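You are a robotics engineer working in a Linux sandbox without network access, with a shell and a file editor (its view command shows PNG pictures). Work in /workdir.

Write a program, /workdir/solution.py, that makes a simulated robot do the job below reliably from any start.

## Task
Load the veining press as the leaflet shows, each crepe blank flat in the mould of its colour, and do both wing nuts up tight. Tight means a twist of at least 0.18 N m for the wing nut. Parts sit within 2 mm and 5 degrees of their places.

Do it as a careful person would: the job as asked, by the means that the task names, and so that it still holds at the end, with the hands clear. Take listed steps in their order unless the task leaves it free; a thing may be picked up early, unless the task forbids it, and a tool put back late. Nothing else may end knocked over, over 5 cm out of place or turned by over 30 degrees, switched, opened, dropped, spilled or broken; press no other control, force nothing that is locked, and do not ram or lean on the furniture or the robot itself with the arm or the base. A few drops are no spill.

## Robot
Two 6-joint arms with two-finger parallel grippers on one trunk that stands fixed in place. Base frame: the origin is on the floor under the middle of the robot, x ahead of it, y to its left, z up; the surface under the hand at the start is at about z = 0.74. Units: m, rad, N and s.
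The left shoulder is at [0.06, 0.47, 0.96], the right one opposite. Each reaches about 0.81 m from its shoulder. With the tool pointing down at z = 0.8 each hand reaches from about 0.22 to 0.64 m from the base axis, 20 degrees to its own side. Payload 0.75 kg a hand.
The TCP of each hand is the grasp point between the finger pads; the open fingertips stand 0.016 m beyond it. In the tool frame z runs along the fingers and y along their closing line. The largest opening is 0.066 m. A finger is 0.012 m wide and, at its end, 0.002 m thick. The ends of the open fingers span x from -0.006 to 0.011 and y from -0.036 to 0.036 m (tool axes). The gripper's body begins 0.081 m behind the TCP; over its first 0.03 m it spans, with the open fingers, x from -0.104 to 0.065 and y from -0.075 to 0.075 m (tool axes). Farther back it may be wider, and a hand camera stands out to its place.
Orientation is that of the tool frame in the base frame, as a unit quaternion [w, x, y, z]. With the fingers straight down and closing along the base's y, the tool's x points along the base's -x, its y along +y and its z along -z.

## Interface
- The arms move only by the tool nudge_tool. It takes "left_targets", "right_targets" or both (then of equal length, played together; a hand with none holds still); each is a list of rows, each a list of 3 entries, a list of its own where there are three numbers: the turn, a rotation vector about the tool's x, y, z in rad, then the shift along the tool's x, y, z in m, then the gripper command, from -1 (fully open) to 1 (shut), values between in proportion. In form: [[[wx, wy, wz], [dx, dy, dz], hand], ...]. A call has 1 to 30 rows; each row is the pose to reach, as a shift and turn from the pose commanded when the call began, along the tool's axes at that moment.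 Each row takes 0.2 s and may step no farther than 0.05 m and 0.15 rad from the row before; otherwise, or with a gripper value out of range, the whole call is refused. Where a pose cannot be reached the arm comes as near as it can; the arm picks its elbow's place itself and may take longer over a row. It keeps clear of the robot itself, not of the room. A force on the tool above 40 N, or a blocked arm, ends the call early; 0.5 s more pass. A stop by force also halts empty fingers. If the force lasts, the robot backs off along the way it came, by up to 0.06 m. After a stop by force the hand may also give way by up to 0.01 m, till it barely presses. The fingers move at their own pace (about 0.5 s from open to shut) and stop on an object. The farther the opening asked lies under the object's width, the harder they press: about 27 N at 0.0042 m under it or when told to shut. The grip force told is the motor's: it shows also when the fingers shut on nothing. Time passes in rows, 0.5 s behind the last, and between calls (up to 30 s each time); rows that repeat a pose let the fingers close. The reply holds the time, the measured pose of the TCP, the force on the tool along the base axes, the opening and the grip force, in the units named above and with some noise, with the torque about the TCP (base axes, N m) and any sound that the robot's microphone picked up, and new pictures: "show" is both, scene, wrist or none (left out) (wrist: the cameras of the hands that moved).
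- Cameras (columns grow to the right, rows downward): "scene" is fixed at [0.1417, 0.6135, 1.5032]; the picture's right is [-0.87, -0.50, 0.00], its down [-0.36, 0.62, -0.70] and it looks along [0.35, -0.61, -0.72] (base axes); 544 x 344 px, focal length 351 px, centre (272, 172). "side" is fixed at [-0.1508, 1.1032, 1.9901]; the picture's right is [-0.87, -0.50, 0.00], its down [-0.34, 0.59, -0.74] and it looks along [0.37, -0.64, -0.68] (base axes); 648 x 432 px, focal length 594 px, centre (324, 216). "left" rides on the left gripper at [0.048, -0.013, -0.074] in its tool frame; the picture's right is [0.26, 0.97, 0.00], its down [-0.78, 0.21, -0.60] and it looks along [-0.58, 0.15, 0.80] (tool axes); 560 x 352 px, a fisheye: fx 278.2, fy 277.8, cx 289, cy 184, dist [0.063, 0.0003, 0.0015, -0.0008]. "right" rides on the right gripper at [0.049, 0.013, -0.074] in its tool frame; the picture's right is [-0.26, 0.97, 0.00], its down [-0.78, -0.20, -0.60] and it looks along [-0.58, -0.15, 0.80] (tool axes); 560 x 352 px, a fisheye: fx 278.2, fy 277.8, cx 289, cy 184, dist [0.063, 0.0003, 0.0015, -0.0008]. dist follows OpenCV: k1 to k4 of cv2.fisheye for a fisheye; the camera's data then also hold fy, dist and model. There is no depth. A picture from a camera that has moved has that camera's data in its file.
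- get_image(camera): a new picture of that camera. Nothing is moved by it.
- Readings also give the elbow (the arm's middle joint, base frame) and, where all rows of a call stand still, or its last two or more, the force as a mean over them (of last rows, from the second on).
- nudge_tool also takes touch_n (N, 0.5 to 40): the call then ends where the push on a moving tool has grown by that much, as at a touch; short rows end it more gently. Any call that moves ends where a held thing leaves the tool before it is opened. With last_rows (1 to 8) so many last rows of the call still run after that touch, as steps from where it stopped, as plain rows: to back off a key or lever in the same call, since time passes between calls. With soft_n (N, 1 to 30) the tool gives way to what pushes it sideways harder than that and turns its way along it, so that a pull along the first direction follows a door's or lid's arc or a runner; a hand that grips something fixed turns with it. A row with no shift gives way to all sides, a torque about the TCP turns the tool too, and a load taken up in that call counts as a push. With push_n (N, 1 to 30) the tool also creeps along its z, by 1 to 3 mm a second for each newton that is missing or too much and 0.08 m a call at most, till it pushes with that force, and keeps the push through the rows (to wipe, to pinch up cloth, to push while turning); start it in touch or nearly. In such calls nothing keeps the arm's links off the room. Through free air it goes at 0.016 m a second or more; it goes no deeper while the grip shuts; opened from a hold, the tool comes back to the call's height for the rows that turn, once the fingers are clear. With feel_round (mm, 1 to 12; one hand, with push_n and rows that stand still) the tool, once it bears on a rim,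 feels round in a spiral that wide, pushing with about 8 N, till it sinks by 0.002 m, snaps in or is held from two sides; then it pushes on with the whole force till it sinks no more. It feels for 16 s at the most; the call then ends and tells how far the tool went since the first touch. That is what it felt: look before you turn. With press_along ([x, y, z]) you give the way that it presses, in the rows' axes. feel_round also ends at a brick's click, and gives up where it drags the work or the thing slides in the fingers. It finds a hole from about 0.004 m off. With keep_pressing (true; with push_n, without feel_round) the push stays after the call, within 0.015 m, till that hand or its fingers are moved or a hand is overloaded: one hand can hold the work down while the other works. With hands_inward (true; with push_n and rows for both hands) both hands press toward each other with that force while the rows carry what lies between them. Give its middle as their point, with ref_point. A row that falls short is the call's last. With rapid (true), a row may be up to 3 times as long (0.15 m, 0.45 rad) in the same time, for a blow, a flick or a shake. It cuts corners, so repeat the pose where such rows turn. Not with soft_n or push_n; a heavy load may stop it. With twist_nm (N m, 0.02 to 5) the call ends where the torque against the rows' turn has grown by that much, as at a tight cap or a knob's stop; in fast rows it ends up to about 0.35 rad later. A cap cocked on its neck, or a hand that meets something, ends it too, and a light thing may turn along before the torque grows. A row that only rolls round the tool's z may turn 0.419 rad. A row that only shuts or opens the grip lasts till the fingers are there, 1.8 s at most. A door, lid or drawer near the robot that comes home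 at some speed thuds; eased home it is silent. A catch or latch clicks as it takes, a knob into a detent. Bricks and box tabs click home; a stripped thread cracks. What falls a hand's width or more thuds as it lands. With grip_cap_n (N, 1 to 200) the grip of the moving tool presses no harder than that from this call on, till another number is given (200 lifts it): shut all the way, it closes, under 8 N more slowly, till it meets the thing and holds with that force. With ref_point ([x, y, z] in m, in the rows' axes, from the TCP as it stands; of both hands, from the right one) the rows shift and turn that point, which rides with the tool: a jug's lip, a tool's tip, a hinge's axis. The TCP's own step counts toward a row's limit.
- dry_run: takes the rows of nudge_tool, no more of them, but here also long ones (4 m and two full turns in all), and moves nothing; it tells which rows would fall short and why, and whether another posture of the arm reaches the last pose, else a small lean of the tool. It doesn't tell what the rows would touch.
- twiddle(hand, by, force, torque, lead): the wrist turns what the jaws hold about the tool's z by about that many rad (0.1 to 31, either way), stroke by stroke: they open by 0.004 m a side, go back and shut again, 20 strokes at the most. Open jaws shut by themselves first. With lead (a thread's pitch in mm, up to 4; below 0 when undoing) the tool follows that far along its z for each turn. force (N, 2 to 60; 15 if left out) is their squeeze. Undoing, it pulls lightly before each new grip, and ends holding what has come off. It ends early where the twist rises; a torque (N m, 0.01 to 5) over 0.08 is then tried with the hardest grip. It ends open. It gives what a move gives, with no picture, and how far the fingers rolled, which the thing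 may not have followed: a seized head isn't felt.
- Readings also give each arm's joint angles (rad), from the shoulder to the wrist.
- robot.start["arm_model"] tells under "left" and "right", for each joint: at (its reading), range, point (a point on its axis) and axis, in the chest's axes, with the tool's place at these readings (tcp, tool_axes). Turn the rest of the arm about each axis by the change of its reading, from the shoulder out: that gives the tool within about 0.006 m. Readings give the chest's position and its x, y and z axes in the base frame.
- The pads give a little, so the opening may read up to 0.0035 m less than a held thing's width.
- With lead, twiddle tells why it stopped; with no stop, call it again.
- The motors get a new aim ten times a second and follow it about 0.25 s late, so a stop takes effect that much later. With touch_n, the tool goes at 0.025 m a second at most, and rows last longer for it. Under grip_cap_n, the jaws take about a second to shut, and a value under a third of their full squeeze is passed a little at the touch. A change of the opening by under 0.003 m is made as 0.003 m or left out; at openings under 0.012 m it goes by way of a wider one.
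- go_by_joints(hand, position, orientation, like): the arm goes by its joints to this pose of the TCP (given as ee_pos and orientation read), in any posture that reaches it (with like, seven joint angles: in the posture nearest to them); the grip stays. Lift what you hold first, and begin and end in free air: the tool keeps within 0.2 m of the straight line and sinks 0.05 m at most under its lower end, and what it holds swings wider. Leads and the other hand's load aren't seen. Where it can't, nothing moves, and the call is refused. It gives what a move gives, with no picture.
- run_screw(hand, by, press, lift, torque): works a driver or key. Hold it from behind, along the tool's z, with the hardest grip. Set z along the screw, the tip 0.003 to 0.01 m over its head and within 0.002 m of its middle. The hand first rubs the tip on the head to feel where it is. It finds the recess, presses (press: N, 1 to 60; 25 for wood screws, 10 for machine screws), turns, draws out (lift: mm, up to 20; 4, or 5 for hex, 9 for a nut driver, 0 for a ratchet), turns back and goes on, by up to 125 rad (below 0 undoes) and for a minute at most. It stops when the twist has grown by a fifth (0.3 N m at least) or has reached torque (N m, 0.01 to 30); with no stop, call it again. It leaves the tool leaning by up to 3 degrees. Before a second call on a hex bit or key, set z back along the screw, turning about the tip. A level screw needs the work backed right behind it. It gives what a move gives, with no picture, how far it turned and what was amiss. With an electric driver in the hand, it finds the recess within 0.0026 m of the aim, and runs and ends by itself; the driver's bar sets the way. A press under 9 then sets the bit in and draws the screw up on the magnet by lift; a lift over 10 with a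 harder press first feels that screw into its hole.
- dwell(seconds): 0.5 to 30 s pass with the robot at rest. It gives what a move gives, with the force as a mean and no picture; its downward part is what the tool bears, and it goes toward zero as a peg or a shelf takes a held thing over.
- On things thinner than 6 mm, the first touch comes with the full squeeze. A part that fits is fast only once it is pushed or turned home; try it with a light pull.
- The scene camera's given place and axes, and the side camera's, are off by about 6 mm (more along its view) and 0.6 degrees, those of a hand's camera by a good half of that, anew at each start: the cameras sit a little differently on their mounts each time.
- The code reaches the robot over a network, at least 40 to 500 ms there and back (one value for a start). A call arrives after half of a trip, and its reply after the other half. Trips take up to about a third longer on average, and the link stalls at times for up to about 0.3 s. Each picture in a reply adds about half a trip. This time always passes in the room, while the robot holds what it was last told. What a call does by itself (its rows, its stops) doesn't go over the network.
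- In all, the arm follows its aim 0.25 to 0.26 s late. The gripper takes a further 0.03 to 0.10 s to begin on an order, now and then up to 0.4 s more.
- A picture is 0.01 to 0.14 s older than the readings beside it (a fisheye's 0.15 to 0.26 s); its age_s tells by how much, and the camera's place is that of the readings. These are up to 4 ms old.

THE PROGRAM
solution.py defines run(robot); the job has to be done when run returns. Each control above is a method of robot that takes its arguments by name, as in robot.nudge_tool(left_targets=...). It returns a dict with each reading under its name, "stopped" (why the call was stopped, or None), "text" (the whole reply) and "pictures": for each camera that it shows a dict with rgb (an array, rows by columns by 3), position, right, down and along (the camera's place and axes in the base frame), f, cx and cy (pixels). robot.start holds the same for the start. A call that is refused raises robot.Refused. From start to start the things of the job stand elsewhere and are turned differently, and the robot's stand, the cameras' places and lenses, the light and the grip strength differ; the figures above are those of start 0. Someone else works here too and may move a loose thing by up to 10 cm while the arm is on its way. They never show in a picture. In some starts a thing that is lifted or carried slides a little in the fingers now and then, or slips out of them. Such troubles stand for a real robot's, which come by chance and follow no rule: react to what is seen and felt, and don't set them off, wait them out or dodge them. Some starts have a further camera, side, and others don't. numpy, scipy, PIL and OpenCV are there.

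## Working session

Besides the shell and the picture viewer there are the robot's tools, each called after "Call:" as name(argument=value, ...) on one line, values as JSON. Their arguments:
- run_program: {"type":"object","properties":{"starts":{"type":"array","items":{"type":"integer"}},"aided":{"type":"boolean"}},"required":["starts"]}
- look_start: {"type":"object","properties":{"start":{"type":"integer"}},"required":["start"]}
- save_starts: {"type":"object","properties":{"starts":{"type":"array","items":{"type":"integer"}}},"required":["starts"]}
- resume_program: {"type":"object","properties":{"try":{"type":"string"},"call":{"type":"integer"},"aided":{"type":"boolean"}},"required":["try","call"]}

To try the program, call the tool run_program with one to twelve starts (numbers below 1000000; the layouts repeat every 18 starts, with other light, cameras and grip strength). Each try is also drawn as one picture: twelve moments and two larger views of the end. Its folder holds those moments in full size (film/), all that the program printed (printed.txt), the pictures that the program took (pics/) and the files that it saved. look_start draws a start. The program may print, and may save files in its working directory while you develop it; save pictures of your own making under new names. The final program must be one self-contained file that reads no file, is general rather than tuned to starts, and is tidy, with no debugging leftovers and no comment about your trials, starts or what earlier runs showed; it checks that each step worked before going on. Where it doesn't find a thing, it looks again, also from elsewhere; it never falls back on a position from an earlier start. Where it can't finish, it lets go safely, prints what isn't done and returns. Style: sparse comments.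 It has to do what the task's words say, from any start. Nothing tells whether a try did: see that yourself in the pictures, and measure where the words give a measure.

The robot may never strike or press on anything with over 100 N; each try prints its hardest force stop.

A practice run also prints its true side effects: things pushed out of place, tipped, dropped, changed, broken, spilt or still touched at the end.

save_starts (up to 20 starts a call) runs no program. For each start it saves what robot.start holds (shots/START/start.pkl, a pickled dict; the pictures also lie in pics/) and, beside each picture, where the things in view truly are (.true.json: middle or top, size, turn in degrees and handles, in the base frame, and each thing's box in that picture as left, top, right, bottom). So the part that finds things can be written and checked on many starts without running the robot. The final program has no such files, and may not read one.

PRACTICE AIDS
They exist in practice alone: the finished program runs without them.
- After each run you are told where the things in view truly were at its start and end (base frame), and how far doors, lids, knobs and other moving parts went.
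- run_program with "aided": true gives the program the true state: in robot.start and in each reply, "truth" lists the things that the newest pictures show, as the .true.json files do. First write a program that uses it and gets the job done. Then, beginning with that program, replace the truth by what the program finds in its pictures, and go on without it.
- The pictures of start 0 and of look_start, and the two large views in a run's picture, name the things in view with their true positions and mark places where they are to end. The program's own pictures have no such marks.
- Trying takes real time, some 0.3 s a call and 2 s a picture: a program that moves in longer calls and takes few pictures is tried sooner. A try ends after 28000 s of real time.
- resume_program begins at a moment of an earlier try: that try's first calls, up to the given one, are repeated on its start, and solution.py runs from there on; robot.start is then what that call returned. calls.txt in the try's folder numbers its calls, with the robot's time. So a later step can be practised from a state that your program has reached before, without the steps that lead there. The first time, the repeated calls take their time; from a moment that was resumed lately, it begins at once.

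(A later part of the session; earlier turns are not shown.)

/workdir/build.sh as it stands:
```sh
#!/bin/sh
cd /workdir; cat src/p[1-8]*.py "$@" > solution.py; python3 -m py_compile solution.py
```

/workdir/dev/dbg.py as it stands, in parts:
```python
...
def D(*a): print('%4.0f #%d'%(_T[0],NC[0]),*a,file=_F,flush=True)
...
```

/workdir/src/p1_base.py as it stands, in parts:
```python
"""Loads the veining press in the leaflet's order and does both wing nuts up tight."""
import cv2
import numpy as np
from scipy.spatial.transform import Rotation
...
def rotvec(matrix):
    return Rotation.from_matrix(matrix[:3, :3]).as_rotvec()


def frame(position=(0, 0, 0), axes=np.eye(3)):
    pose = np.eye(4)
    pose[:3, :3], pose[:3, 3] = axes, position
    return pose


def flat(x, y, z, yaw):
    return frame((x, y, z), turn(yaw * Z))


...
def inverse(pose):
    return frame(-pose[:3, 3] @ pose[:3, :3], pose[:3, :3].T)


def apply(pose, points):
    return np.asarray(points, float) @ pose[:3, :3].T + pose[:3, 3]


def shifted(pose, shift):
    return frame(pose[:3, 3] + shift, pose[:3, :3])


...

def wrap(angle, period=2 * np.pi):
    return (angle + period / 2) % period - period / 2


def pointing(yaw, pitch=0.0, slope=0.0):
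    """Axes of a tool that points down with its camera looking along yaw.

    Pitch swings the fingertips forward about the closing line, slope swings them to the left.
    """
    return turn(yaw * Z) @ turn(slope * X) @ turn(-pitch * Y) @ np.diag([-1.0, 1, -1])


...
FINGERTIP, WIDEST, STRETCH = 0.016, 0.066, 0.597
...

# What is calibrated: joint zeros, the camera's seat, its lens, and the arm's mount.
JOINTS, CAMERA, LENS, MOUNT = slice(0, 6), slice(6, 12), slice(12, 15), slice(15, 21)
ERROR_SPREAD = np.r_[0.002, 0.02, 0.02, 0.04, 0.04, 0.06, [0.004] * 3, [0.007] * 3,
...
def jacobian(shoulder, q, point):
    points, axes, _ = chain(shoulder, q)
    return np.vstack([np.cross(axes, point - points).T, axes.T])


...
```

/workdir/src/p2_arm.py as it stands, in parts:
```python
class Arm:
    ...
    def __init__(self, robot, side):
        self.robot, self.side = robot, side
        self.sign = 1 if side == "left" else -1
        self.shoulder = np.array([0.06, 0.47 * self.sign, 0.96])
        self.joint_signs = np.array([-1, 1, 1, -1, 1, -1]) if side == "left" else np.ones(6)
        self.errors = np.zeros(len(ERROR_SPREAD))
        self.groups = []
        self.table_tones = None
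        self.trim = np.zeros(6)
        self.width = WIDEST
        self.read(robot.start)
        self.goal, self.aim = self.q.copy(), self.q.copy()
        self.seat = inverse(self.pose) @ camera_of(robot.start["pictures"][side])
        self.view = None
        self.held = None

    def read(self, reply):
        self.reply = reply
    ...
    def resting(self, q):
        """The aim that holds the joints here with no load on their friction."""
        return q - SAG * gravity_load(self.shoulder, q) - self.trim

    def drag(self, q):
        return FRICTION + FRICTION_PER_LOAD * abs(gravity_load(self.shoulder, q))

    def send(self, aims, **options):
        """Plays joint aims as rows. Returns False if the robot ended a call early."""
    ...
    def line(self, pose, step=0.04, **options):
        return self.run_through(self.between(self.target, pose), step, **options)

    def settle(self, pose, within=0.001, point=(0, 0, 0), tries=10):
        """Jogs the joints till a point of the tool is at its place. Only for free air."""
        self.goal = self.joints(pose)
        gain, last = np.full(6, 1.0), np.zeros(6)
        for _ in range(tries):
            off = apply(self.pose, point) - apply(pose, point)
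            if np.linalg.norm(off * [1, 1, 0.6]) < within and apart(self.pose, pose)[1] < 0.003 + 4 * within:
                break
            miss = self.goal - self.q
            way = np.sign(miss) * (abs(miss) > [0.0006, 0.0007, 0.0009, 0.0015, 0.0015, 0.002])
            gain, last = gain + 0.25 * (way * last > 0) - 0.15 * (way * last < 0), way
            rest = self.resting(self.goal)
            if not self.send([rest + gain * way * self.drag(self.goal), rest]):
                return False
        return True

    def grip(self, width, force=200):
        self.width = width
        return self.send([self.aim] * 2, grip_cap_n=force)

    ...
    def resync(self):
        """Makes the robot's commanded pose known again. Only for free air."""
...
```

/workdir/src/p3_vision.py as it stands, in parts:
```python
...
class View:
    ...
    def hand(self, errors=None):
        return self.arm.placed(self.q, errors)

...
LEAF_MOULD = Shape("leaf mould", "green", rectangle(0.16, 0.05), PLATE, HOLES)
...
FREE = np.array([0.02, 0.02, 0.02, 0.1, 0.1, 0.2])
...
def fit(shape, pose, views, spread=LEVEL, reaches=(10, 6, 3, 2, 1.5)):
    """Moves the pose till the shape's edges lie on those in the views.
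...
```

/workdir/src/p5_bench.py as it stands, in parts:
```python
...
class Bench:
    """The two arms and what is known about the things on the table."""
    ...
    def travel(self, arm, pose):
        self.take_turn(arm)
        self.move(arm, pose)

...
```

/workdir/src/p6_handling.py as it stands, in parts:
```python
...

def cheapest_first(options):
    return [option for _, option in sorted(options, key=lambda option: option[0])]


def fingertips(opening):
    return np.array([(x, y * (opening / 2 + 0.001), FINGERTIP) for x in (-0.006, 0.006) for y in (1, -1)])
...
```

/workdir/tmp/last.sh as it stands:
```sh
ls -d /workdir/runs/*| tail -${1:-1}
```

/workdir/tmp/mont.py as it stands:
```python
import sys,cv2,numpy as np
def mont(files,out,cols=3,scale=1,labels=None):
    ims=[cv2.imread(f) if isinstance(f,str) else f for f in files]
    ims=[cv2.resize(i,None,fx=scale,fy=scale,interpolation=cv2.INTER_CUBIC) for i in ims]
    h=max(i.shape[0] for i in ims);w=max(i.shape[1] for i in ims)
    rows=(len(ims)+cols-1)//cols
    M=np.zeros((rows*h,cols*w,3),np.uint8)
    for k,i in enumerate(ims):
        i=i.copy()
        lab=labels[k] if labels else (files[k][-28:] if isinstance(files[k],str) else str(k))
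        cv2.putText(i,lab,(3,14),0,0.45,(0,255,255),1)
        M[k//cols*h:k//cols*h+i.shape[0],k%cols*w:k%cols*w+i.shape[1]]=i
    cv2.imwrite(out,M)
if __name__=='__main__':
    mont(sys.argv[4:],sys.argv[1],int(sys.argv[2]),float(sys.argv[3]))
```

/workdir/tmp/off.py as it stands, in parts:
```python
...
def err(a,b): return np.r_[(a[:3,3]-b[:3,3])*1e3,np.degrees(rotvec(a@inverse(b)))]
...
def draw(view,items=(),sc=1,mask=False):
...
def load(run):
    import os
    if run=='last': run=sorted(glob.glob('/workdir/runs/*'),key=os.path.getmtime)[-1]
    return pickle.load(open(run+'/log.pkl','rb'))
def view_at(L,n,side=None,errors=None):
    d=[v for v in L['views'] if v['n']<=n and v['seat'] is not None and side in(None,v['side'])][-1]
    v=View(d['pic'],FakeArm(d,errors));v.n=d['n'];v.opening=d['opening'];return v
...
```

```bash
cd /workdir && cat $(sh tmp/last.sh)/dbg.txt
```

```text
 200 #87 calibrate right ['(572.8 -228.4 740.0 yaw 79.8 tilt 0.0)'] typ 0.12 [ 0.   -8.28  0.36 -0.25 14.74 -9.87] [1.59 0.23 9.77]
 244 #105 calibrate right ['(569.7 11.5 740.0 yaw 26.9 tilt 0.0)'] typ 0.19 [  0.    -2.92  -1.37  -0.46  14.85 -12.26] [ 2.55 -0.18  7.59]
 308 #133 calibrate left ['(415.1 310.3 766.0 yaw 98.9 tilt 0.0)', '(565.5 333.7 766.0 yaw 98.9 tilt 0.0)', '(640.7 345.5 766.0 yaw 98.8 tilt 0.0)'] typ 0.12 [ -0.   -14.46   2.84   2.15 -38.34 -28.62] [ 2.04  1.39 14.31]
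 355 #150 calibrate left ['(583.3 11.0 740.0 yaw 26.9 tilt 0.0)'] typ 0.15 [ -0.   -15.25   2.94   2.1  -38.33 -29.83] [ 1.82  0.94 14.59]
 374 #157 measure left pressure plate -> (476.6 322.7 766.4 yaw 98.9 tilt 0.4)
 374 #157 find left pressure plate -> (476.6 322.7 766.4 yaw 98.9 tilt 0.4)
 399 #163    fit studs 2 (569.8 11.4 740.0 yaw 27.0 tilt 0.0) m 0.88 s 0.98 moved [ 0.12 -0.13 -0.    0.    0.    0.02]
 419 #171 drag_press  -> None
 464 #190 calibrate right ['(321.1 -25.2 740.0 yaw 8.0 tilt 0.0)'] typ 0.23 [  0.02  -1.58  -1.72  -0.52  15.62 -10.72] [ 1.34 -0.08  4.74]
 516 #210 calibrate left ['(321.2 -25.4 740.0 yaw 8.0 tilt 0.0)'] typ 0.17 [ -0.   -15.11   2.9    1.96 -38.15 -29.32] [ 1.28  1.12 13.55]
 533 #215 measure left leaf mould -> (551.5 334.3 766.4 yaw 98.9 tilt 0.9)
 533 #215 choose_seat left leaf mould -> pos [ 1.6   0.   12.92] toolz [-0.1  0.  -1. ] tooly [0. 1. 0.]
 555 #228    fit leaf mould 1 (550.0 334.7 792.8 yaw 98.7 tilt 0.2) m 0.95 s 0.52 moved [-0.5   0.51  0.21  0.29 -1.   -0.02]
 555 #228 pick left leaf mould -> None
 564 #231    fit leaf mould 1 (317.5 -37.3 884.8 yaw -86.4 tilt 12.1) m 0.48 s 0.61 moved [ 0.65 -2.58 -1.51  0.57 -1.49  0.83]
 564 #231    fit leaf mould 1 (317.0 -44.9 883.6 yaw -87.2 tilt 10.3) m 0.68 s 0.64 moved [  0.17 -10.18  -2.79   3.37  -0.44  -0.2 ]
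 568 #233    fit leaf mould 1 (303.1 -38.8 863.3 yaw -87.5 tilt 7.1) m 0.69 s 0.64 moved [ 0.19 -1.03 -0.14  0.03 -0.93  0.1 ]
 568 #233    fit studs 2 (321.7 -25.2 740.0 yaw 7.7 tilt 0.0) m 0.94 s 1.00 moved [ 0.47  0.16  0.   -0.    0.   -0.26]
 574 #235    fit leaf mould 1 (319.4 -25.5 850.0 yaw 7.3 tilt 0.6) m 0.77 s 0.64 moved [-1.37 -0.39  0.42 -0.46 -0.34 -0.11]
 592 #249    fit leaf mould 1 (322.9 -27.0 835.9 yaw 7.7 tilt 0.6) m 0.76 s 0.64 moved [ 0.42  0.11 -0.04  0.24  0.22  0.  ]
 592 #249    at [ 0.68 -1.8  -0.25  0.68 -1.92 -0.37] open 49.3
 596 #252    fit leaf mould 1 (321.2 -24.0 841.8 yaw 7.6 tilt 1.2) m 0.77 s 0.65 moved [ 0.17  0.09 -0.09  0.72  0.12 -0.  ]
 612 #265    fit leaf mould 1 (322.9 -26.8 835.9 yaw 7.6 tilt 0.2) m 0.75 s 0.64 moved [0.32 0.03 0.05 0.39 0.39 0.09]
 612 #265    at [ 1.   -2.19 -0.19  1.   -1.94 -0.12] open 49.3
 615 #267    fit leaf mould 1 (321.1 -23.9 841.0 yaw 7.7 tilt 1.7) m 0.76 s 0.65 moved [-0.17  0.16 -0.28  0.9  -0.03 -0.09]
 624 #274    fit leaf mould 1 (322.3 -26.8 835.8 yaw 7.5 tilt 0.6) m 0.75 s 0.64 moved [ 0.26  0.01 -0.02  0.02  0.26 -0.  ]
 624 #274    at [ 0.45 -2.01 -0.33  0.45 -1.48 -0.41] open 49.3
 628 #277    fit leaf mould 1 (320.6 -23.5 840.6 yaw 7.7 tilt 1.6) m 0.76 s 0.64 moved [ 0.1   0.18 -0.28  1.08  0.03 -0.05]
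 638 #285    fit leaf mould 1 (322.9 -26.8 835.8 yaw 7.4 tilt 0.7) m 0.72 s 0.65 moved [ 0.21 -0.    0.14 -0.02  0.24  0.01]
 638 #285    at [ 1.01 -2.2  -0.16  1.01 -1.55 -0.45] open 49.3
 641 #287    fit leaf mould 1 (321.2 -23.9 841.3 yaw 7.6 tilt 0.4) m 0.74 s 0.65 moved [ 0.01 -0.07  0.1  -0.36  0.03  0.05]
 648 #289    fit leaf mould 1 (320.9 -39.6 865.7 yaw -75.8 tilt 8.2) m 0.68 s 0.63 moved [-0.08  0.36 -0.15 -0.29  0.69 -0.18]
 654 #291    fit leaf mould 1 (222.3 24.9 887.2 yaw 60.0 tilt 2.2) m 0.70 s 0.56 moved [ 0.33  0.38  0.1  -0.46 -0.45  0.11]
 654 #291    fit studs 2 (321.3 -25.4 740.0 yaw 8.0 tilt 0.0) m 0.94 s 0.99 moved [-0.37 -0.18 -0.   -0.    0.    0.31]
 659 #293    fit leaf mould 1 (319.1 -25.0 852.0 yaw 8.0 tilt 0.2) m 0.74 s 0.64 moved [-0.57 -0.2   0.24 -0.15 -0.09  0.02]
 667 #299    fit leaf mould 1 (321.1 -26.8 835.9 yaw 8.0 tilt 0.3) m 0.75 s 0.64 moved [-0.05  0.02 -0.04  0.27  0.16 -0.03]
 667 #299    at [-0.37 -1.53 -0.11 -0.37 -1.44 -0.3 ] open 49.3
 670 #301    fit leaf mould 1 (319.6 -25.1 842.2 yaw 7.8 tilt 0.2) m 0.78 s 0.64 moved [-0.56 -0.03 -0.12 -0.33 -0.19 -0.06]
 674 #304    fit leaf mould 1 (323.6 -27.4 835.7 yaw 8.0 tilt 0.4) m 0.73 s 0.64 moved [0.13 0.03 0.04 0.45 0.23 0.02]
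 674 #304    at [ 1.93 -2.6  -0.35  1.93 -2.49 -0.49] open 49.3
 677 #306    fit leaf mould 1 (321.8 -23.9 843.0 yaw 7.8 tilt 0.4) m 0.75 s 0.64 moved [-0.07 -0.   -0.07 -0.26 -0.09 -0.03]
 695 #320    fit leaf mould 1 (322.6 -25.9 835.9 yaw 8.1 tilt 0.5) m 0.71 s 0.63 moved [0.6  0.03 0.09 0.28 0.52 0.05]
 695 #320    at [ 1.19 -0.5  -0.52  1.19 -0.69 -0.31] open 49.3
 699 #323    fit leaf mould 1 (320.0 -23.0 842.6 yaw 7.9 tilt 0.6) m 0.76 s 0.64 moved [-0.73 -0.05 -0.12 -0.17 -0.2  -0.07]
 707 #329    fit leaf mould 1 (321.5 -27.4 836.0 yaw 7.8 tilt 0.9) m 0.76 s 0.64 moved [ 0.15 -0.01  0.09 -0.18  0.09  0.02]
 707 #329    at [-0.13 -2.33  0.08 -0.13 -1.87 -0.14] open 49.3
 710 #331    fit leaf mould 1 (319.9 -25.0 842.1 yaw 8.0 tilt 0.3) m 0.76 s 0.64 moved [-0.49 -0.09 -0.03 -0.44 -0.18 -0.06]
 715 #333    fit leaf mould 1 (314.4 40.4 876.2 yaw -12.1 tilt 11.4) m 0.76 s 0.64 moved [ 0.69 -0.06 -0.26  0.87 -0.01 -0.05]
 720 #336    fit leaf mould 1 (233.9 -104.6 866.6 yaw -49.0 tilt 10.3) m 0.70 s 0.62 moved [-0.75  0.43  0.37 -1.37  1.45 -0.36]
 720 #336    fit studs 2 (321.1 -25.3 740.0 yaw 8.0 tilt 0.0) m 0.94 s 0.85 moved [-0.27  0.06  0.   -0.   -0.   -0.  ]
 726 #339    fit leaf mould 1 (318.9 -23.8 850.5 yaw 7.8 tilt 0.5) m 0.76 s 0.65 moved [-0.03  0.02 -0.08  0.01  0.02 -0.  ]
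 742 #352    fit leaf mould 1 (322.7 -26.7 836.0 yaw 8.0 tilt 1.1) m 0.77 s 0.64 moved [ 0.02  0.02 -0.02 -0.14  0.01 -0.03]
 742 #352    at [ 1.1  -1.68  0.26  1.1  -1.58 -0.13] open 49.3
 745 #354    fit leaf mould 1 (320.4 -23.0 841.5 yaw 7.9 tilt 0.3) m 0.76 s 0.64 moved [-0.32 -0.08  0.07 -0.02  0.03  0.02]
 762 #367    fit leaf mould 1 (321.7 -26.7 836.1 yaw 8.0 tilt 1.2) m 0.75 s 0.65 moved [ 0.21 -0.02  0.09 -0.63 -0.04 -0.02]
 762 #367    at [ 0.51 -1.6   0.16  0.51 -1.63 -0.19] open 49.3
 764 #369    fit leaf mould 1 (320.4 -25.1 841.5 yaw 8.0 tilt 0.4) m 0.75 s 0.64 moved [-0.16 -0.06  0.05 -0.03  0.04  0.02]
 773 #375    fit leaf mould 1 (322.0 -27.9 835.9 yaw 8.0 tilt 1.1) m 0.77 s 0.65 moved [-0.08 -0.03  0.04 -0.38 -0.04 -0.03]
 773 #375    at [ 0.58 -2.91  0.12  0.58 -2.89 -0.13] open 49.3
 775 #377    fit leaf mould 1 (321.1 -26.4 842.6 yaw 8.0 tilt 0.8) m 0.75 s 0.63 moved [-0.09 -0.1   0.15 -0.4  -0.03  0.02]
 781 #381    fit leaf mould 1 (322.0 -26.1 836.4 yaw 7.9 tilt 0.2) m 0.77 s 0.65 moved [ 0.2   0.08 -0.11  0.43  0.2  -0.02]
 781 #381    at [ 0.98 -0.92  0.34  0.98 -0.69  0.03] open 49.3
 784 #383    fit leaf mould 1 (320.5 -24.6 844.6 yaw 7.9 tilt 0.5) m 0.75 s 0.63 moved [-0.56 -0.24  0.27 -1.12 -0.14  0.  ]
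 784 #383 Traceback (most recent call last):
  File "solution.py", line 1167, in run
    try: f(robot)
         ~^^^^^^^
  File "solution.py", line 1188, in run
    J.stack_plate(LEAF_MOULD);J.lay_blank(LEAF_BLANK);J.stack_plate(PETAL_MOULD);J.lay_blank(PETAL_BLANK)
    ~~~~~~~~~~~~~^^^^^^^^^^^^
  File "solution.py", line 1105, in stack_plate
    self.thread(arm, place)
    ~~~~~~~~~~~^^^^^^^^^^^^
  File "solution.py", line 1021, in thread
    raise Trouble(f"the {shape.name} would not go over the studs")
<run_path>.Trouble: the leaf mould would not go over the studs

 784 #383 cpu 42
```

```bash
cd /workdir && cat > tmp/t9.py <<'E'
exec(open('/workdir/tmp/off.py').read())
L=load('last')
V=[view_at(L,n) for n in(228,231,233,235,249,383)]
v=V[0];p,m,s=fit(LEAF_MOULD,flat(.550,.3347,.7928,np.radians(98.7)),[v],FREE);seat=inverse(v.hand())@p;print(m,err(seat,np.eye(4)))
if m<0.8: p=p@flat(0,0,0,np.pi)
mont([draw(v,[(LEAF_MOULD,v.hand()@seat)]) for v in V],'tmp/m1.png',3,labels=['%d %.4f'%(v.n,v.opening) for v in V])
E
python3 tmp/t9.py
```

```text
0.9072164948453608 [  0.62  -0.14  13.34  -0.39 173.78   1.91]
```

View /workdir/tmp/m1.png

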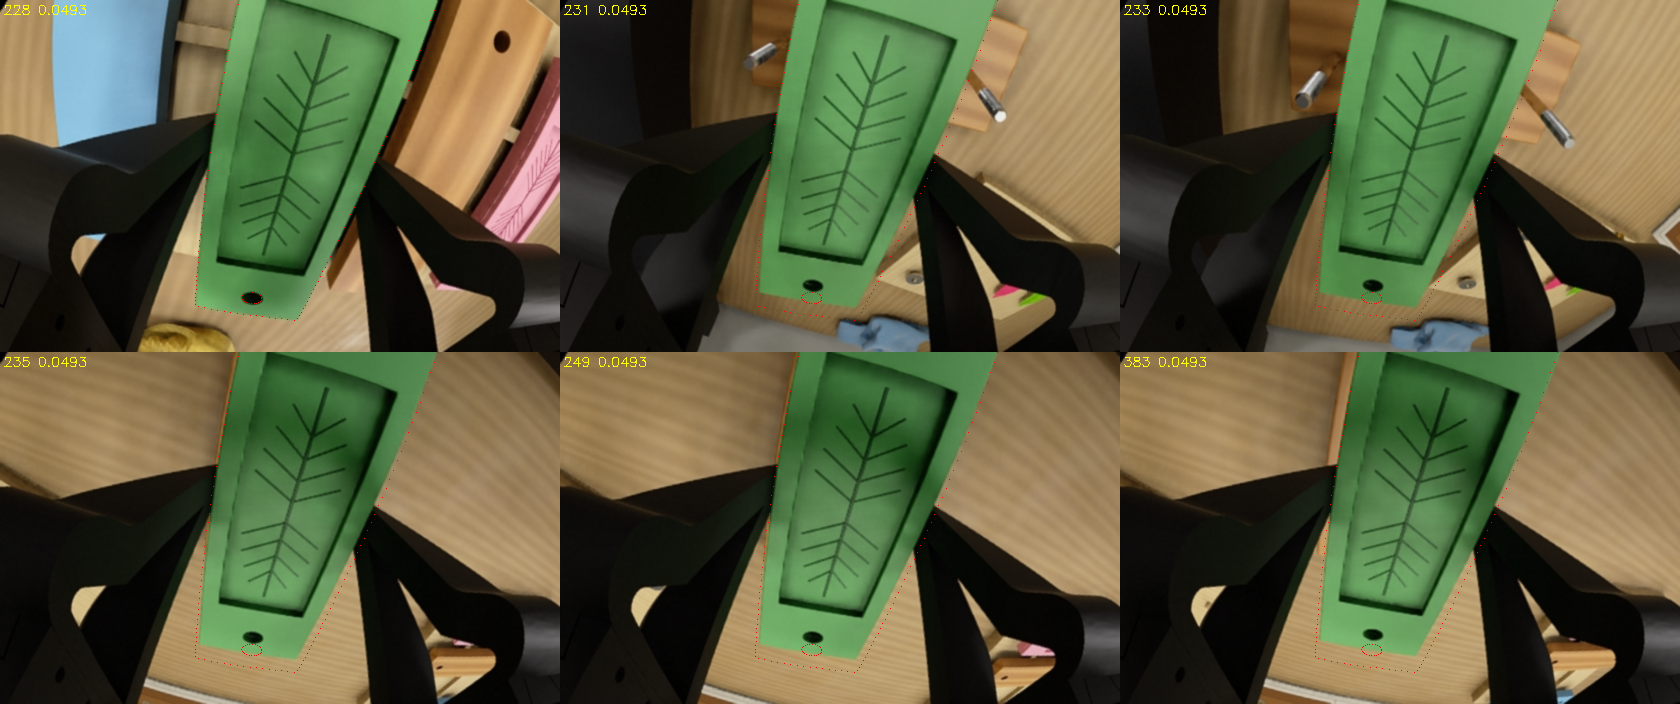

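```bash
cd /workdir && cat > tmp/sub.py <<'E'
def sub(f,pairs):
    s=open(f).read()
    for a,b in pairs:
        assert s.count(a)==1,(f,a,s.count(a))
        s=s.replace(a,b)
    open(f,'w').write(s)
def between(f,start,end,new):
    s=open(f).read();i=s.index(start);j=s.index(end,i+1) if end else len(s)
    open(f,'w').write(s[:i]+new+s[j:])
E
python3 - <<'E'
exec(open('/workdir/tmp/sub.py').read())
between('src/p2_arm.py','    def settle(','    def grip(','''    def settle(self, pose, within=0.001, points=((0, 0, FINGERTIP),), tries=8, height=0.5):
        """Jogs the joints, the wrist's rather than the others, till some points of the tool are at their places."""
        gain, last, weights = np.ones(6), np.zeros(6), np.array([1, 1, height])
        for _ in range(tries):
            now = apply(self.pose, points)
            off, askew = (apply(pose, points) - now) * weights, rotvec(pose @ inverse(self.pose))
            if np.linalg.norm(off, axis=1).max() < within and np.linalg.norm(askew) < 0.02:
                break
            slopes = [jacobian(self.shoulder, self.q, point) for point in now]
            rows = np.vstack([j[:3] * weights[:, None] for j in slopes] + [0.03 * slopes[0][3:]])
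            wanted, options = np.r_[off.ravel(), 0.03 * askew], []
            for chosen in itertools.product((0, 1), repeat=6):
                step = np.linalg.solve((rows * chosen).T @ (rows * chosen) + 1e-5 * np.eye(6), (rows * chosen).T @ wanted)
                options.append((np.sum((rows @ step - wanted) ** 2) + np.sum((rows * chosen * JOG_SCATTER) ** 2), step))
            step = cheapest_first(options)[0]
            way = np.sign(step)
            gain, last = gain + 0.15 * (way * last > 0) - 0.1 * (way * last < 0), way
            rest = self.resting(self.q + step)
            before = self.q
            if not self.send([rest + gain * way * self.drag(self.q)] * self.pulse + [rest]):
                break
            self.jogs.append((before, step, gain * way * self.drag(self.q), self.q - before, self.pulse))
        self.goal = self.q.copy()

''')
sub('src/p2_arm.py',[('        self.held = None\n','        self.held = None\n        self.pulse, self.jogs = 1, []\n')])
sub('src/p1_base.py',[('import cv2\n','import itertools\n\nimport cv2\n'),
('\n# What is calibrated','JOG_SCATTER = np.array([1.0, 0.8, 0.8, 1.2, 1.2, 1.5]) * 1e-3\n\n# What is calibrated'),
('def wrap(','''def cheapest_first(options):
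    return [option for _, option in sorted(options, key=lambda option: option[0])]


def wrap(''')])
sub('src/p6_handling.py',[('''def cheapest_first(options):
    return [option for _, option in sorted(options, key=lambda option: option[0])]


''','')])
E
cat > dev/e13.py <<'E'
@guarded
def run(robot):
    B=Bench(robot);rng=np.random.default_rng(0)
    for A in (B.left,B.right): A.resync()
    for A in (B.left,B.right):
      pts=np.array([[.066,0,.013],[-.066,0,.013]]) if A is B.left else np.array([[0,0,.013]])
      for k in range(16):
        A.pulse=1+k%2
        P=frame([0.315,-0.01,0.87]+rng.uniform(-.02,.02,3),pointing(rng.uniform(-2,0)*A.sign))
        B.travel(A,shifted(P,0.012*Z+rng.uniform(-.01,.01,3)));A.line(P)
        def e():
            x=(apply(A.pose,pts)-apply(P,pts))*1e3;return '%.1f/%.1f'%(np.linalg.norm(x[:,:2],axis=1).max(),abs(x[:,2]).max())
        o=[e()];snd=A.send
        def s2(*a,**k): r=snd(*a,**k);o.append(e());return r
        A.send=s2;A.settle(P,0.0004,pts,8,0.2);A.send=snd
        P=shifted(P,-0.005*Z);A.line(shifted(A.pose,-0.005*Z),0.003)
        D(A.side,A.pulse,' '.join(o),'| down',e())
      STORE.append(A.jogs)
E
./build.sh dev/dbg.py dev/e13.py
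```

```text
(no output)
```

Call:
run_program(starts=[3])

```text
start 3: the program ran to its end; ended at 394 s after 276 calls; force stops 0; side effects: none; picture: runs/017_start3/film.png
truly, at the start (base frame, m): veining press base middle [0.501, -0.02, 0.788], turned -9.0 degrees; leaf mould middle [0.571, 0.293, 0.773], turned -73.0 degrees; wired leaf blank middle [0.687, -0.331, 0.767], turned -92.0 degrees; petal mould middle [0.426, 0.248, 0.773], turned -73.0 degrees; wired petal blank middle [0.622, -0.329, 0.767], turned -92.0 degrees; cover mould middle [0.644, 0.316, 0.773], turned -73.0 degrees; pressure plate middle [0.499, 0.27, 0.773], turned -73.0 degrees; thick washer middle [0.489, -0.265, 0.767], turned -92.0 degrees; thick washer middle [0.486, -0.385, 0.767], turned -92.0 degrees; wing nut middle [0.619, -0.454, 0.748], turned 7.0 degrees; wing nut middle [0.556, -0.352, 0.766], turned -143.0 degrees; blank board middle [0.587, -0.328, 0.755], turned -92.0 degrees; blue linen napkin middle [0.527, -0.61, 0.76], its own corners [[0.514, -0.612, 0.741], [0.455, -0.666, 0.741], [0.544, -0.642, 0.787], [0.643, -0.587, 0.741]], 16% lying open; mould board middle [0.535, 0.282, 0.753], turned -73.0 degrees
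truly, at the end (base frame, m): veining press base middle [0.501, -0.02, 0.788], turned -9.0 degrees; leaf mould middle [0.571, 0.293, 0.773], turned -73.0 degrees; wired leaf blank middle [0.687, -0.331, 0.767], turned -92.0 degrees; petal mould middle [0.426, 0.248, 0.773], turned -73.0 degrees; wired petal blank middle [0.622, -0.329, 0.767], turned -92.0 degrees; cover mould middle [0.644, 0.316, 0.773], turned -73.0 degrees; pressure plate middle [0.499, 0.27, 0.773], turned -73.0 degrees; thick washer middle [0.489, -0.265, 0.767], turned -92.0 degrees; thick washer middle [0.486, -0.385, 0.767], turned -92.0 degrees; wing nut middle [0.619, -0.454, 0.748], turned 7.0 degrees; wing nut middle [0.556, -0.352, 0.766], turned -143.0 degrees; mould board middle [0.535, 0.282, 0.753], turned -73.0 degrees; yellow t-shirt middle [0.568, 0.568, 0.775], its own corners (two of the hem, then the upper outer ends) [[0.628, 0.593, 0.741], [0.578, 0.546, 0.741], [0.464, 0.58, 0.742], [0.544, 0.608, 0.741]], the middle of its top edge [0.553, 0.589, 0.817], 17% lying open
```

```bash
cd /workdir && cat $(sh tmp/last.sh)/dbg.txt; cat > tmp/t10.py <<'E'
exec(open('/workdir/tmp/off.py').read())
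import matplotlib;matplotlib.use('Agg');import matplotlib.pyplot as plt
L=load('last');f,ax=plt.subplots(2,6,figsize=(18,6))
for a,J in enumerate(L['store']):
    for j in range(6):
        for pulse,c in((1,'b'),(2,'r')):
            d=np.array([(s[j],p[j],m[j]) for q,s,p,m,u in J if u==pulse])*1e3
            ax[a,j].plot(d[:,0],d[:,2],c+'.')
        ax[a,j].plot([-6,6],[-6,6],'k',lw=.5);ax[a,j].grid();ax[a,j].set_title('q%d'%(j+1))
plt.tight_layout();plt.savefig('tmp/m1.png',dpi=80)
E
python3 tmp/t10.py
```

```text
  20 #14 left 1 0.9/1.3 0.4/2.7 0.7/1.8 0.8/1.4 1.4/1.1 1.7/1.0 1.0/0.5 0.4/0.2 0.7/0.6 | down 1.5/1.4
  37 #25 left 2 1.8/0.9 0.5/0.2 0.4/0.3 0.4/0.4 0.9/0.5 0.4/0.6 0.4/0.5 0.5/0.6 0.4/0.3 | down 0.6/1.8
  45 #30 left 1 2.2/2.0 0.5/0.8 0.3/0.6 | down 0.3/1.0
  59 #41 left 2 0.9/0.9 1.0/1.0 2.0/0.4 1.6/0.6 1.5/0.6 1.5/0.6 0.5/0.3 0.5/0.2 0.5/0.1 | down 0.9/2.9
  68 #47 left 1 1.4/1.7 0.9/2.4 0.3/1.7 0.3/0.8 | down 0.6/3.2
  84 #58 left 2 1.8/1.8 1.4/1.5 1.6/2.1 0.7/1.3 2.1/1.2 1.1/1.6 0.9/0.2 0.6/1.8 2.0/1.6 | down 1.9/0.8
  91 #64 left 1 0.7/1.1 0.2/2.1 0.4/0.8 0.2/0.7 | down 0.3/2.3
 105 #75 left 2 1.0/1.1 1.1/0.6 0.6/1.3 2.2/2.5 1.7/1.8 0.9/0.6 0.4/0.6 0.7/1.3 0.9/1.4 | down 1.5/0.6
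 118 #84 left 1 1.5/1.6 0.7/1.2 0.4/1.1 0.9/1.5 0.3/2.7 0.5/1.1 0.3/1.1 | down 1.3/2.7
 133 #95 left 2 1.3/0.4 1.3/0.6 0.5/0.8 1.3/0.6 1.4/1.9 1.3/2.5 0.5/1.2 2.2/2.3 0.2/1.1 | down 0.5/0.6
 143 #101 left 1 0.9/0.4 0.8/0.5 0.6/0.2 0.4/0.2 | down 1.3/1.1
 152 #107 left 2 0.9/1.1 2.2/0.6 0.4/0.5 0.4/0.8 | down 0.8/1.2
 162 #115 left 1 1.2/1.5 1.2/2.5 0.8/3.3 0.5/1.0 1.4/0.9 0.3/0.5 | down 1.1/1.9
 177 #126 left 2 0.8/3.2 1.4/2.8 0.5/3.5 0.9/0.3 0.5/0.4 1.5/0.2 0.8/1.2 1.5/1.6 0.7/0.6 | down 0.7/1.4
 187 #132 left 1 0.6/0.7 1.3/2.5 0.6/0.8 0.3/1.1 | down 1.9/2.6
 197 #139 left 2 0.7/0.1 1.2/0.4 0.8/0.1 0.5/1.6 0.3/0.9 | down 0.2/2.1
 215 #149 right 1 0.8/1.4 0.7/1.3 0.6/1.2 0.9/1.1 1.3/0.5 1.0/0.8 0.3/0.8 | down 0.9/2.7
 224 #154 right 2 1.3/0.6 0.5/0.9 0.3/0.8 | down 0.7/1.7
 239 #165 right 1 1.0/1.8 1.6/1.9 0.8/2.0 0.6/1.0 0.6/1.0 0.9/1.0 1.7/0.1 1.2/0.2 1.1/0.4 | down 0.7/1.8
 249 #171 right 2 0.7/2.1 0.6/1.1 0.4/0.8 0.3/0.8 | down 0.6/1.8
 262 #180 right 1 1.2/0.8 0.7/0.9 0.6/0.8 1.2/0.1 0.7/0.1 1.0/0.3 0.2/0.3 | down 0.5/1.1
 276 #191 right 2 1.1/1.1 1.3/1.2 1.5/0.1 1.4/0.5 0.5/1.8 0.4/0.5 0.6/0.6 1.2/0.1 0.4/0.2 | down 0.3/1.4
 287 #199 right 1 1.3/0.2 2.0/0.2 1.5/1.5 1.4/1.8 0.6/0.4 0.2/1.0 | down 1.2/0.2
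 295 #203 right 2 1.5/1.0 0.4/0.9 | down 0.6/2.4
 308 #214 right 1 1.3/1.4 0.7/1.4 0.8/1.5 1.3/1.4 0.7/0.7 1.1/1.6 0.8/0.8 0.5/0.2 0.3/0.1 | down 0.6/0.6
 323 #225 right 2 0.5/0.4 0.5/0.2 0.6/1.0 0.6/1.0 0.7/1.8 0.9/1.6 0.8/0.0 1.2/1.0 1.1/0.3 | down 0.7/0.7
 332 #230 right 1 0.9/2.2 0.2/1.9 0.3/0.8 | down 0.1/2.3
 342 #237 right 2 1.1/0.0 0.9/0.0 0.5/0.1 0.4/0.0 0.2/0.2 | down 0.1/1.9
 352 #245 right 1 1.4/1.0 0.7/1.0 0.7/1.2 0.6/1.3 1.3/1.1 0.3/0.5 | down 0.4/0.7
 367 #255 right 2 1.1/0.8 0.6/0.8 0.6/0.8 0.4/0.7 0.4/0.0 0.7/3.1 1.4/1.0 0.2/0.1 | down 0.7/1.5
 380 #266 right 1 1.5/0.5 1.5/0.6 0.8/0.6 0.4/1.4 0.6/1.5 0.9/1.5 0.8/0.1 1.0/0.3 0.6/0.2 | down 0.5/1.0
 394 #276 right 2 0.9/1.8 0.8/0.0 1.3/0.6 1.3/0.6 0.5/1.5 1.0/2.1 0.7/4.7 0.3/0.4 | down 0.3/0.0
 394 #276 cpu 3Traceback (most recent call last):
  File "/workdir/tmp/t10.py", line 2, in <module>
    import matplotlib;matplotlib.use('Agg');import matplotlib.pyplot as plt
    ^^^^^^^^^^^^^^^^^
ModuleNotFoundError: No module named 'matplotlib'
```

```bash
cd /workdir && cat > tmp/t10.py <<'E'
exec(open('/workdir/tmp/off.py').read())
L=load('last')
J=L['store'][0]+L['store'][1]
for j in range(6):
    for pulse in(1,2):
        d=np.array([(s[j],p[j],m[j]) for q,s,p,m,u in J if u==pulse])*1e3
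        z=d[d[:,0]==0];d=d[d[:,0]!=0];d=d*np.sign(d[:,:1])
        if len(d)<3: continue
        e=d[:,2]-d[:,0]
        print('q%d'%(j+1),pulse,'n',len(d),'want med %.1f'%np.median(d[:,0]),'err mean %.2f sd %.2f'%(e.mean(),e.std()),'stuck %.2f'%np.mean(d[:,2]<0.3),'idle rms %.2f'%np.sqrt((z[:,2]**2).mean()),np.percentile(e,[10,30,50,70,90]))
E
python3 tmp/t10.py
```

```text
q2 1 n 56 want med 3.7 err mean -2.57 sd 2.02 stuck 0.45 idle rms 0.30 [-5.28 -3.71 -2.43 -1.62 -0.6 ]
q2 2 n 63 want med 3.1 err mean -0.39 sd 3.17 stuck 0.29 idle rms 0.34 [-3.64 -1.94 -0.98  0.79  3.69]
q3 1 n 43 want med 4.2 err mean -1.21 sd 2.92 stuck 0.19 idle rms 1.40 [-4.54 -3.12 -1.49 -0.03  1.81]
q3 2 n 65 want med 3.8 err mean -0.18 sd 3.98 stuck 0.17 idle rms 1.57 [-4.39 -2.49 -1.33  1.11  5.6 ]
q4 1 n 39 want med 2.2 err mean -0.32 sd 1.76 stuck 0.15 idle rms 0.84 [-2.47 -1.52  0.01  0.69  1.79]
q4 2 n 50 want med 2.2 err mean 0.57 sd 2.03 stuck 0.16 idle rms 0.96 [-1.91 -0.84  0.63  1.75  2.72]
q5 1 n 21 want med 4.9 err mean -0.42 sd 4.38 stuck 0.24 idle rms 3.28 [-5.53 -4.29  0.36  2.19  4.56]
q5 2 n 12 want med 4.7 err mean 0.75 sd 3.81 stuck 0.17 idle rms 3.30 [-3.25 -1.89 -0.16  1.23  7.18]
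q6 1 n 24 want med 2.0 err mean 0.18 sd 2.24 stuck 0.21 idle rms 0.29 [-2.32 -1.51  0.33  1.49  2.78]
q6 2 n 26 want med 2.3 err mean 1.15 sd 1.67 stuck 0.08 idle rms 0.29 [-1.56  0.73  1.63  2.01  3.07]
```

```bash
cd /workdir && cat > tmp/t10.py <<'E'
exec(open('/workdir/tmp/off.py').read())
L=load('last');np.set_printoptions(precision=1,linewidth=220)
for a,J in enumerate(L['store']):
  for j in (1,2,3,4):
    d=np.array([(s[j],p[j],m[j],q[j]) for q,s,p,m,u in J])*1e3
    z=d[d[:,0]==0];print(a,'q%d idle mean %.2f sd %.2f'%(j+1,z[:,2].mean(),z[:,2].std()),'| + err',np.mean((d[:,2]-d[:,0])[d[:,0]>0]).round(2),'- err',np.mean((d[:,2]-d[:,0])[d[:,0]<0]).round(2))
    if j==4: print(z[:40,2])
for q,s,p,m,u in L['store'][0][:22]: print(u,s*1e3,m*1e3)
E
python3 tmp/t10.py
```

```text
0 q2 idle mean -0.12 sd 0.32 | + err -1.86 - err 0.03
0 q3 idle mean 0.52 sd 1.66 | + err 3.04 - err 1.2
0 q4 idle mean -0.02 sd 0.90 | + err -0.93 - err -1.28
0 q5 idle mean -0.27 sd 3.34 | + err -1.4 - err -2.04
[ 2.6 -2.1 -3.3 -0.9  1.9  2.7  2.8 -2.   0.2  0.1  3.8 -2.   0.2  1.2 -3.8  1.3  1.7  1.2  4.2  0.3  1.2 -2.   0.5  3.5 -0.2  3.2 -3.6  4.   0.9 -4.9 -6.9  3.9  3.7 -2.2  1.9  2.  -4.5 -2.8 -0.7 -3.8]
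1 q2 idle mean -0.12 sd 0.26 | + err -2.08 - err -1.58
1 q3 idle mean 0.40 sd 1.20 | + err 2.73 - err 2.18
1 q4 idle mean 0.03 sd 0.91 | + err 0.54 - err -0.82
1 q5 idle mean 0.84 sd 3.11 | + err 0.09 - err 0.07
[-3.7  5.4  4.2  2.3 -0.3  4.5  1.1 -0.1  1.5  7.1 -3.4  5.9 -4.7  3.5  1.4  1.   3.6  0.1  3.1  2.4  3.4  4.4  4.   1.7 -2.4  0.8 -1.7  0.4  3.2 -4.2 -2.5  2.3  0.6 -1.7 -7.1  0.1 -2.2 -6.6  6.1  2.3]
1 [ 0.   4.7 -4.7  2.3  0.   0. ] [ 0.2  0.9 -6.3  0.7  2.6  0. ]
1 [0.  3.7 0.  0.  0.  0. ] [-0.4  1.6  0.1  1.6 -2.1  0.6]
1 [ 0.   4.   0.   0.   0.  -1.9] [ 0.  -0.3  2.1  0.3 -3.3 -0.9]
1 [0.  0.  2.7 0.  0.  0. ] [ 0.4 -0.3  8.2 -0.  -0.9  0.1]
1 [ 0.   0.  -4.7  0.   0.   0. ] [ 0.  -0.2 -0.4 -0.   1.9  0. ]
1 [ 0.   2.1 -6.7  0.   0.   0. ] [-0.3  0.7 -4.9 -0.1  2.7 -0.1]
1 [ 0.   0.   0.   0.  -4.3  0. ] [ 0.1  0.6 -0.5  1.5 -4.6 -0.1]
1 [ 0.   0.   0.  -1.7  0.   0. ] [-0.  -0.5 -0.4 -4.9  2.8 -0.2]
2 [ 0.   5.5 -8.6  1.5  0.   0. ] [-0.1  4.7 -7.2 -0.3 -2.  -0. ]
2 [0.  0.  0.  2.1 0.  0. ] [ 0.1 -0.2  0.1  0.   0.2  0. ]
2 [0.  0.  0.  1.9 0.  0. ] [ 0.  -0.2 -0.  -0.   0.1 -0. ]
2 [0.  0.  0.  1.9 0.  0. ] [ 0.4  0.1  0.4 -0.6  3.8 -0.4]
2 [ 0.   2.2 -3.9  1.4  0.   0. ] [ 0.1 -0.3 -0.   0.3 -2.   0.6]
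2 [ 0.   1.5 -1.9  0.   0.   0. ] [ 0.   0.1 -0.1  0.4  0.2 -0. ]
2 [ 0.   1.5 -1.9  0.   0.   0. ] [-0.1  0.2 -0.5  0.6  1.2 -0.1]
2 [ 0.   1.9 -2.6  0.   0.   0. ] [-0.4  0.3 -0.1  0.4 -3.8 -0.1]
1 [ 0.   0.  -5.9  7.   0.  -4. ] [-0.  -0.1 -7.6  5.6  1.3 -2.4]
1 [ 0.   1.3  0.   1.5  0.  -1.6] [-0.1 -0.1  0.4  1.5  1.7 -2. ]
2 [ 0.   3.9 -4.2  0.   0.   0. ] [ 0.1  0.2 -0.5  0.   1.2  0. ]
2 [ 0.   4.3 -4.8  0.   0.   0. ] [ 0.3  2.  -0.8  1.3  4.2  0. ]
2 [ 0.   0.   0.  -2.5 -8.6  0. ] [ -0.6  -0.1  -0.5  -5.3 -14.1   0.8]
2 [ 0.   0.   0.   4.3  6.2 -2.4] [ 0.6  0.3 -0.5  2.5 13.6 -0.6]
```

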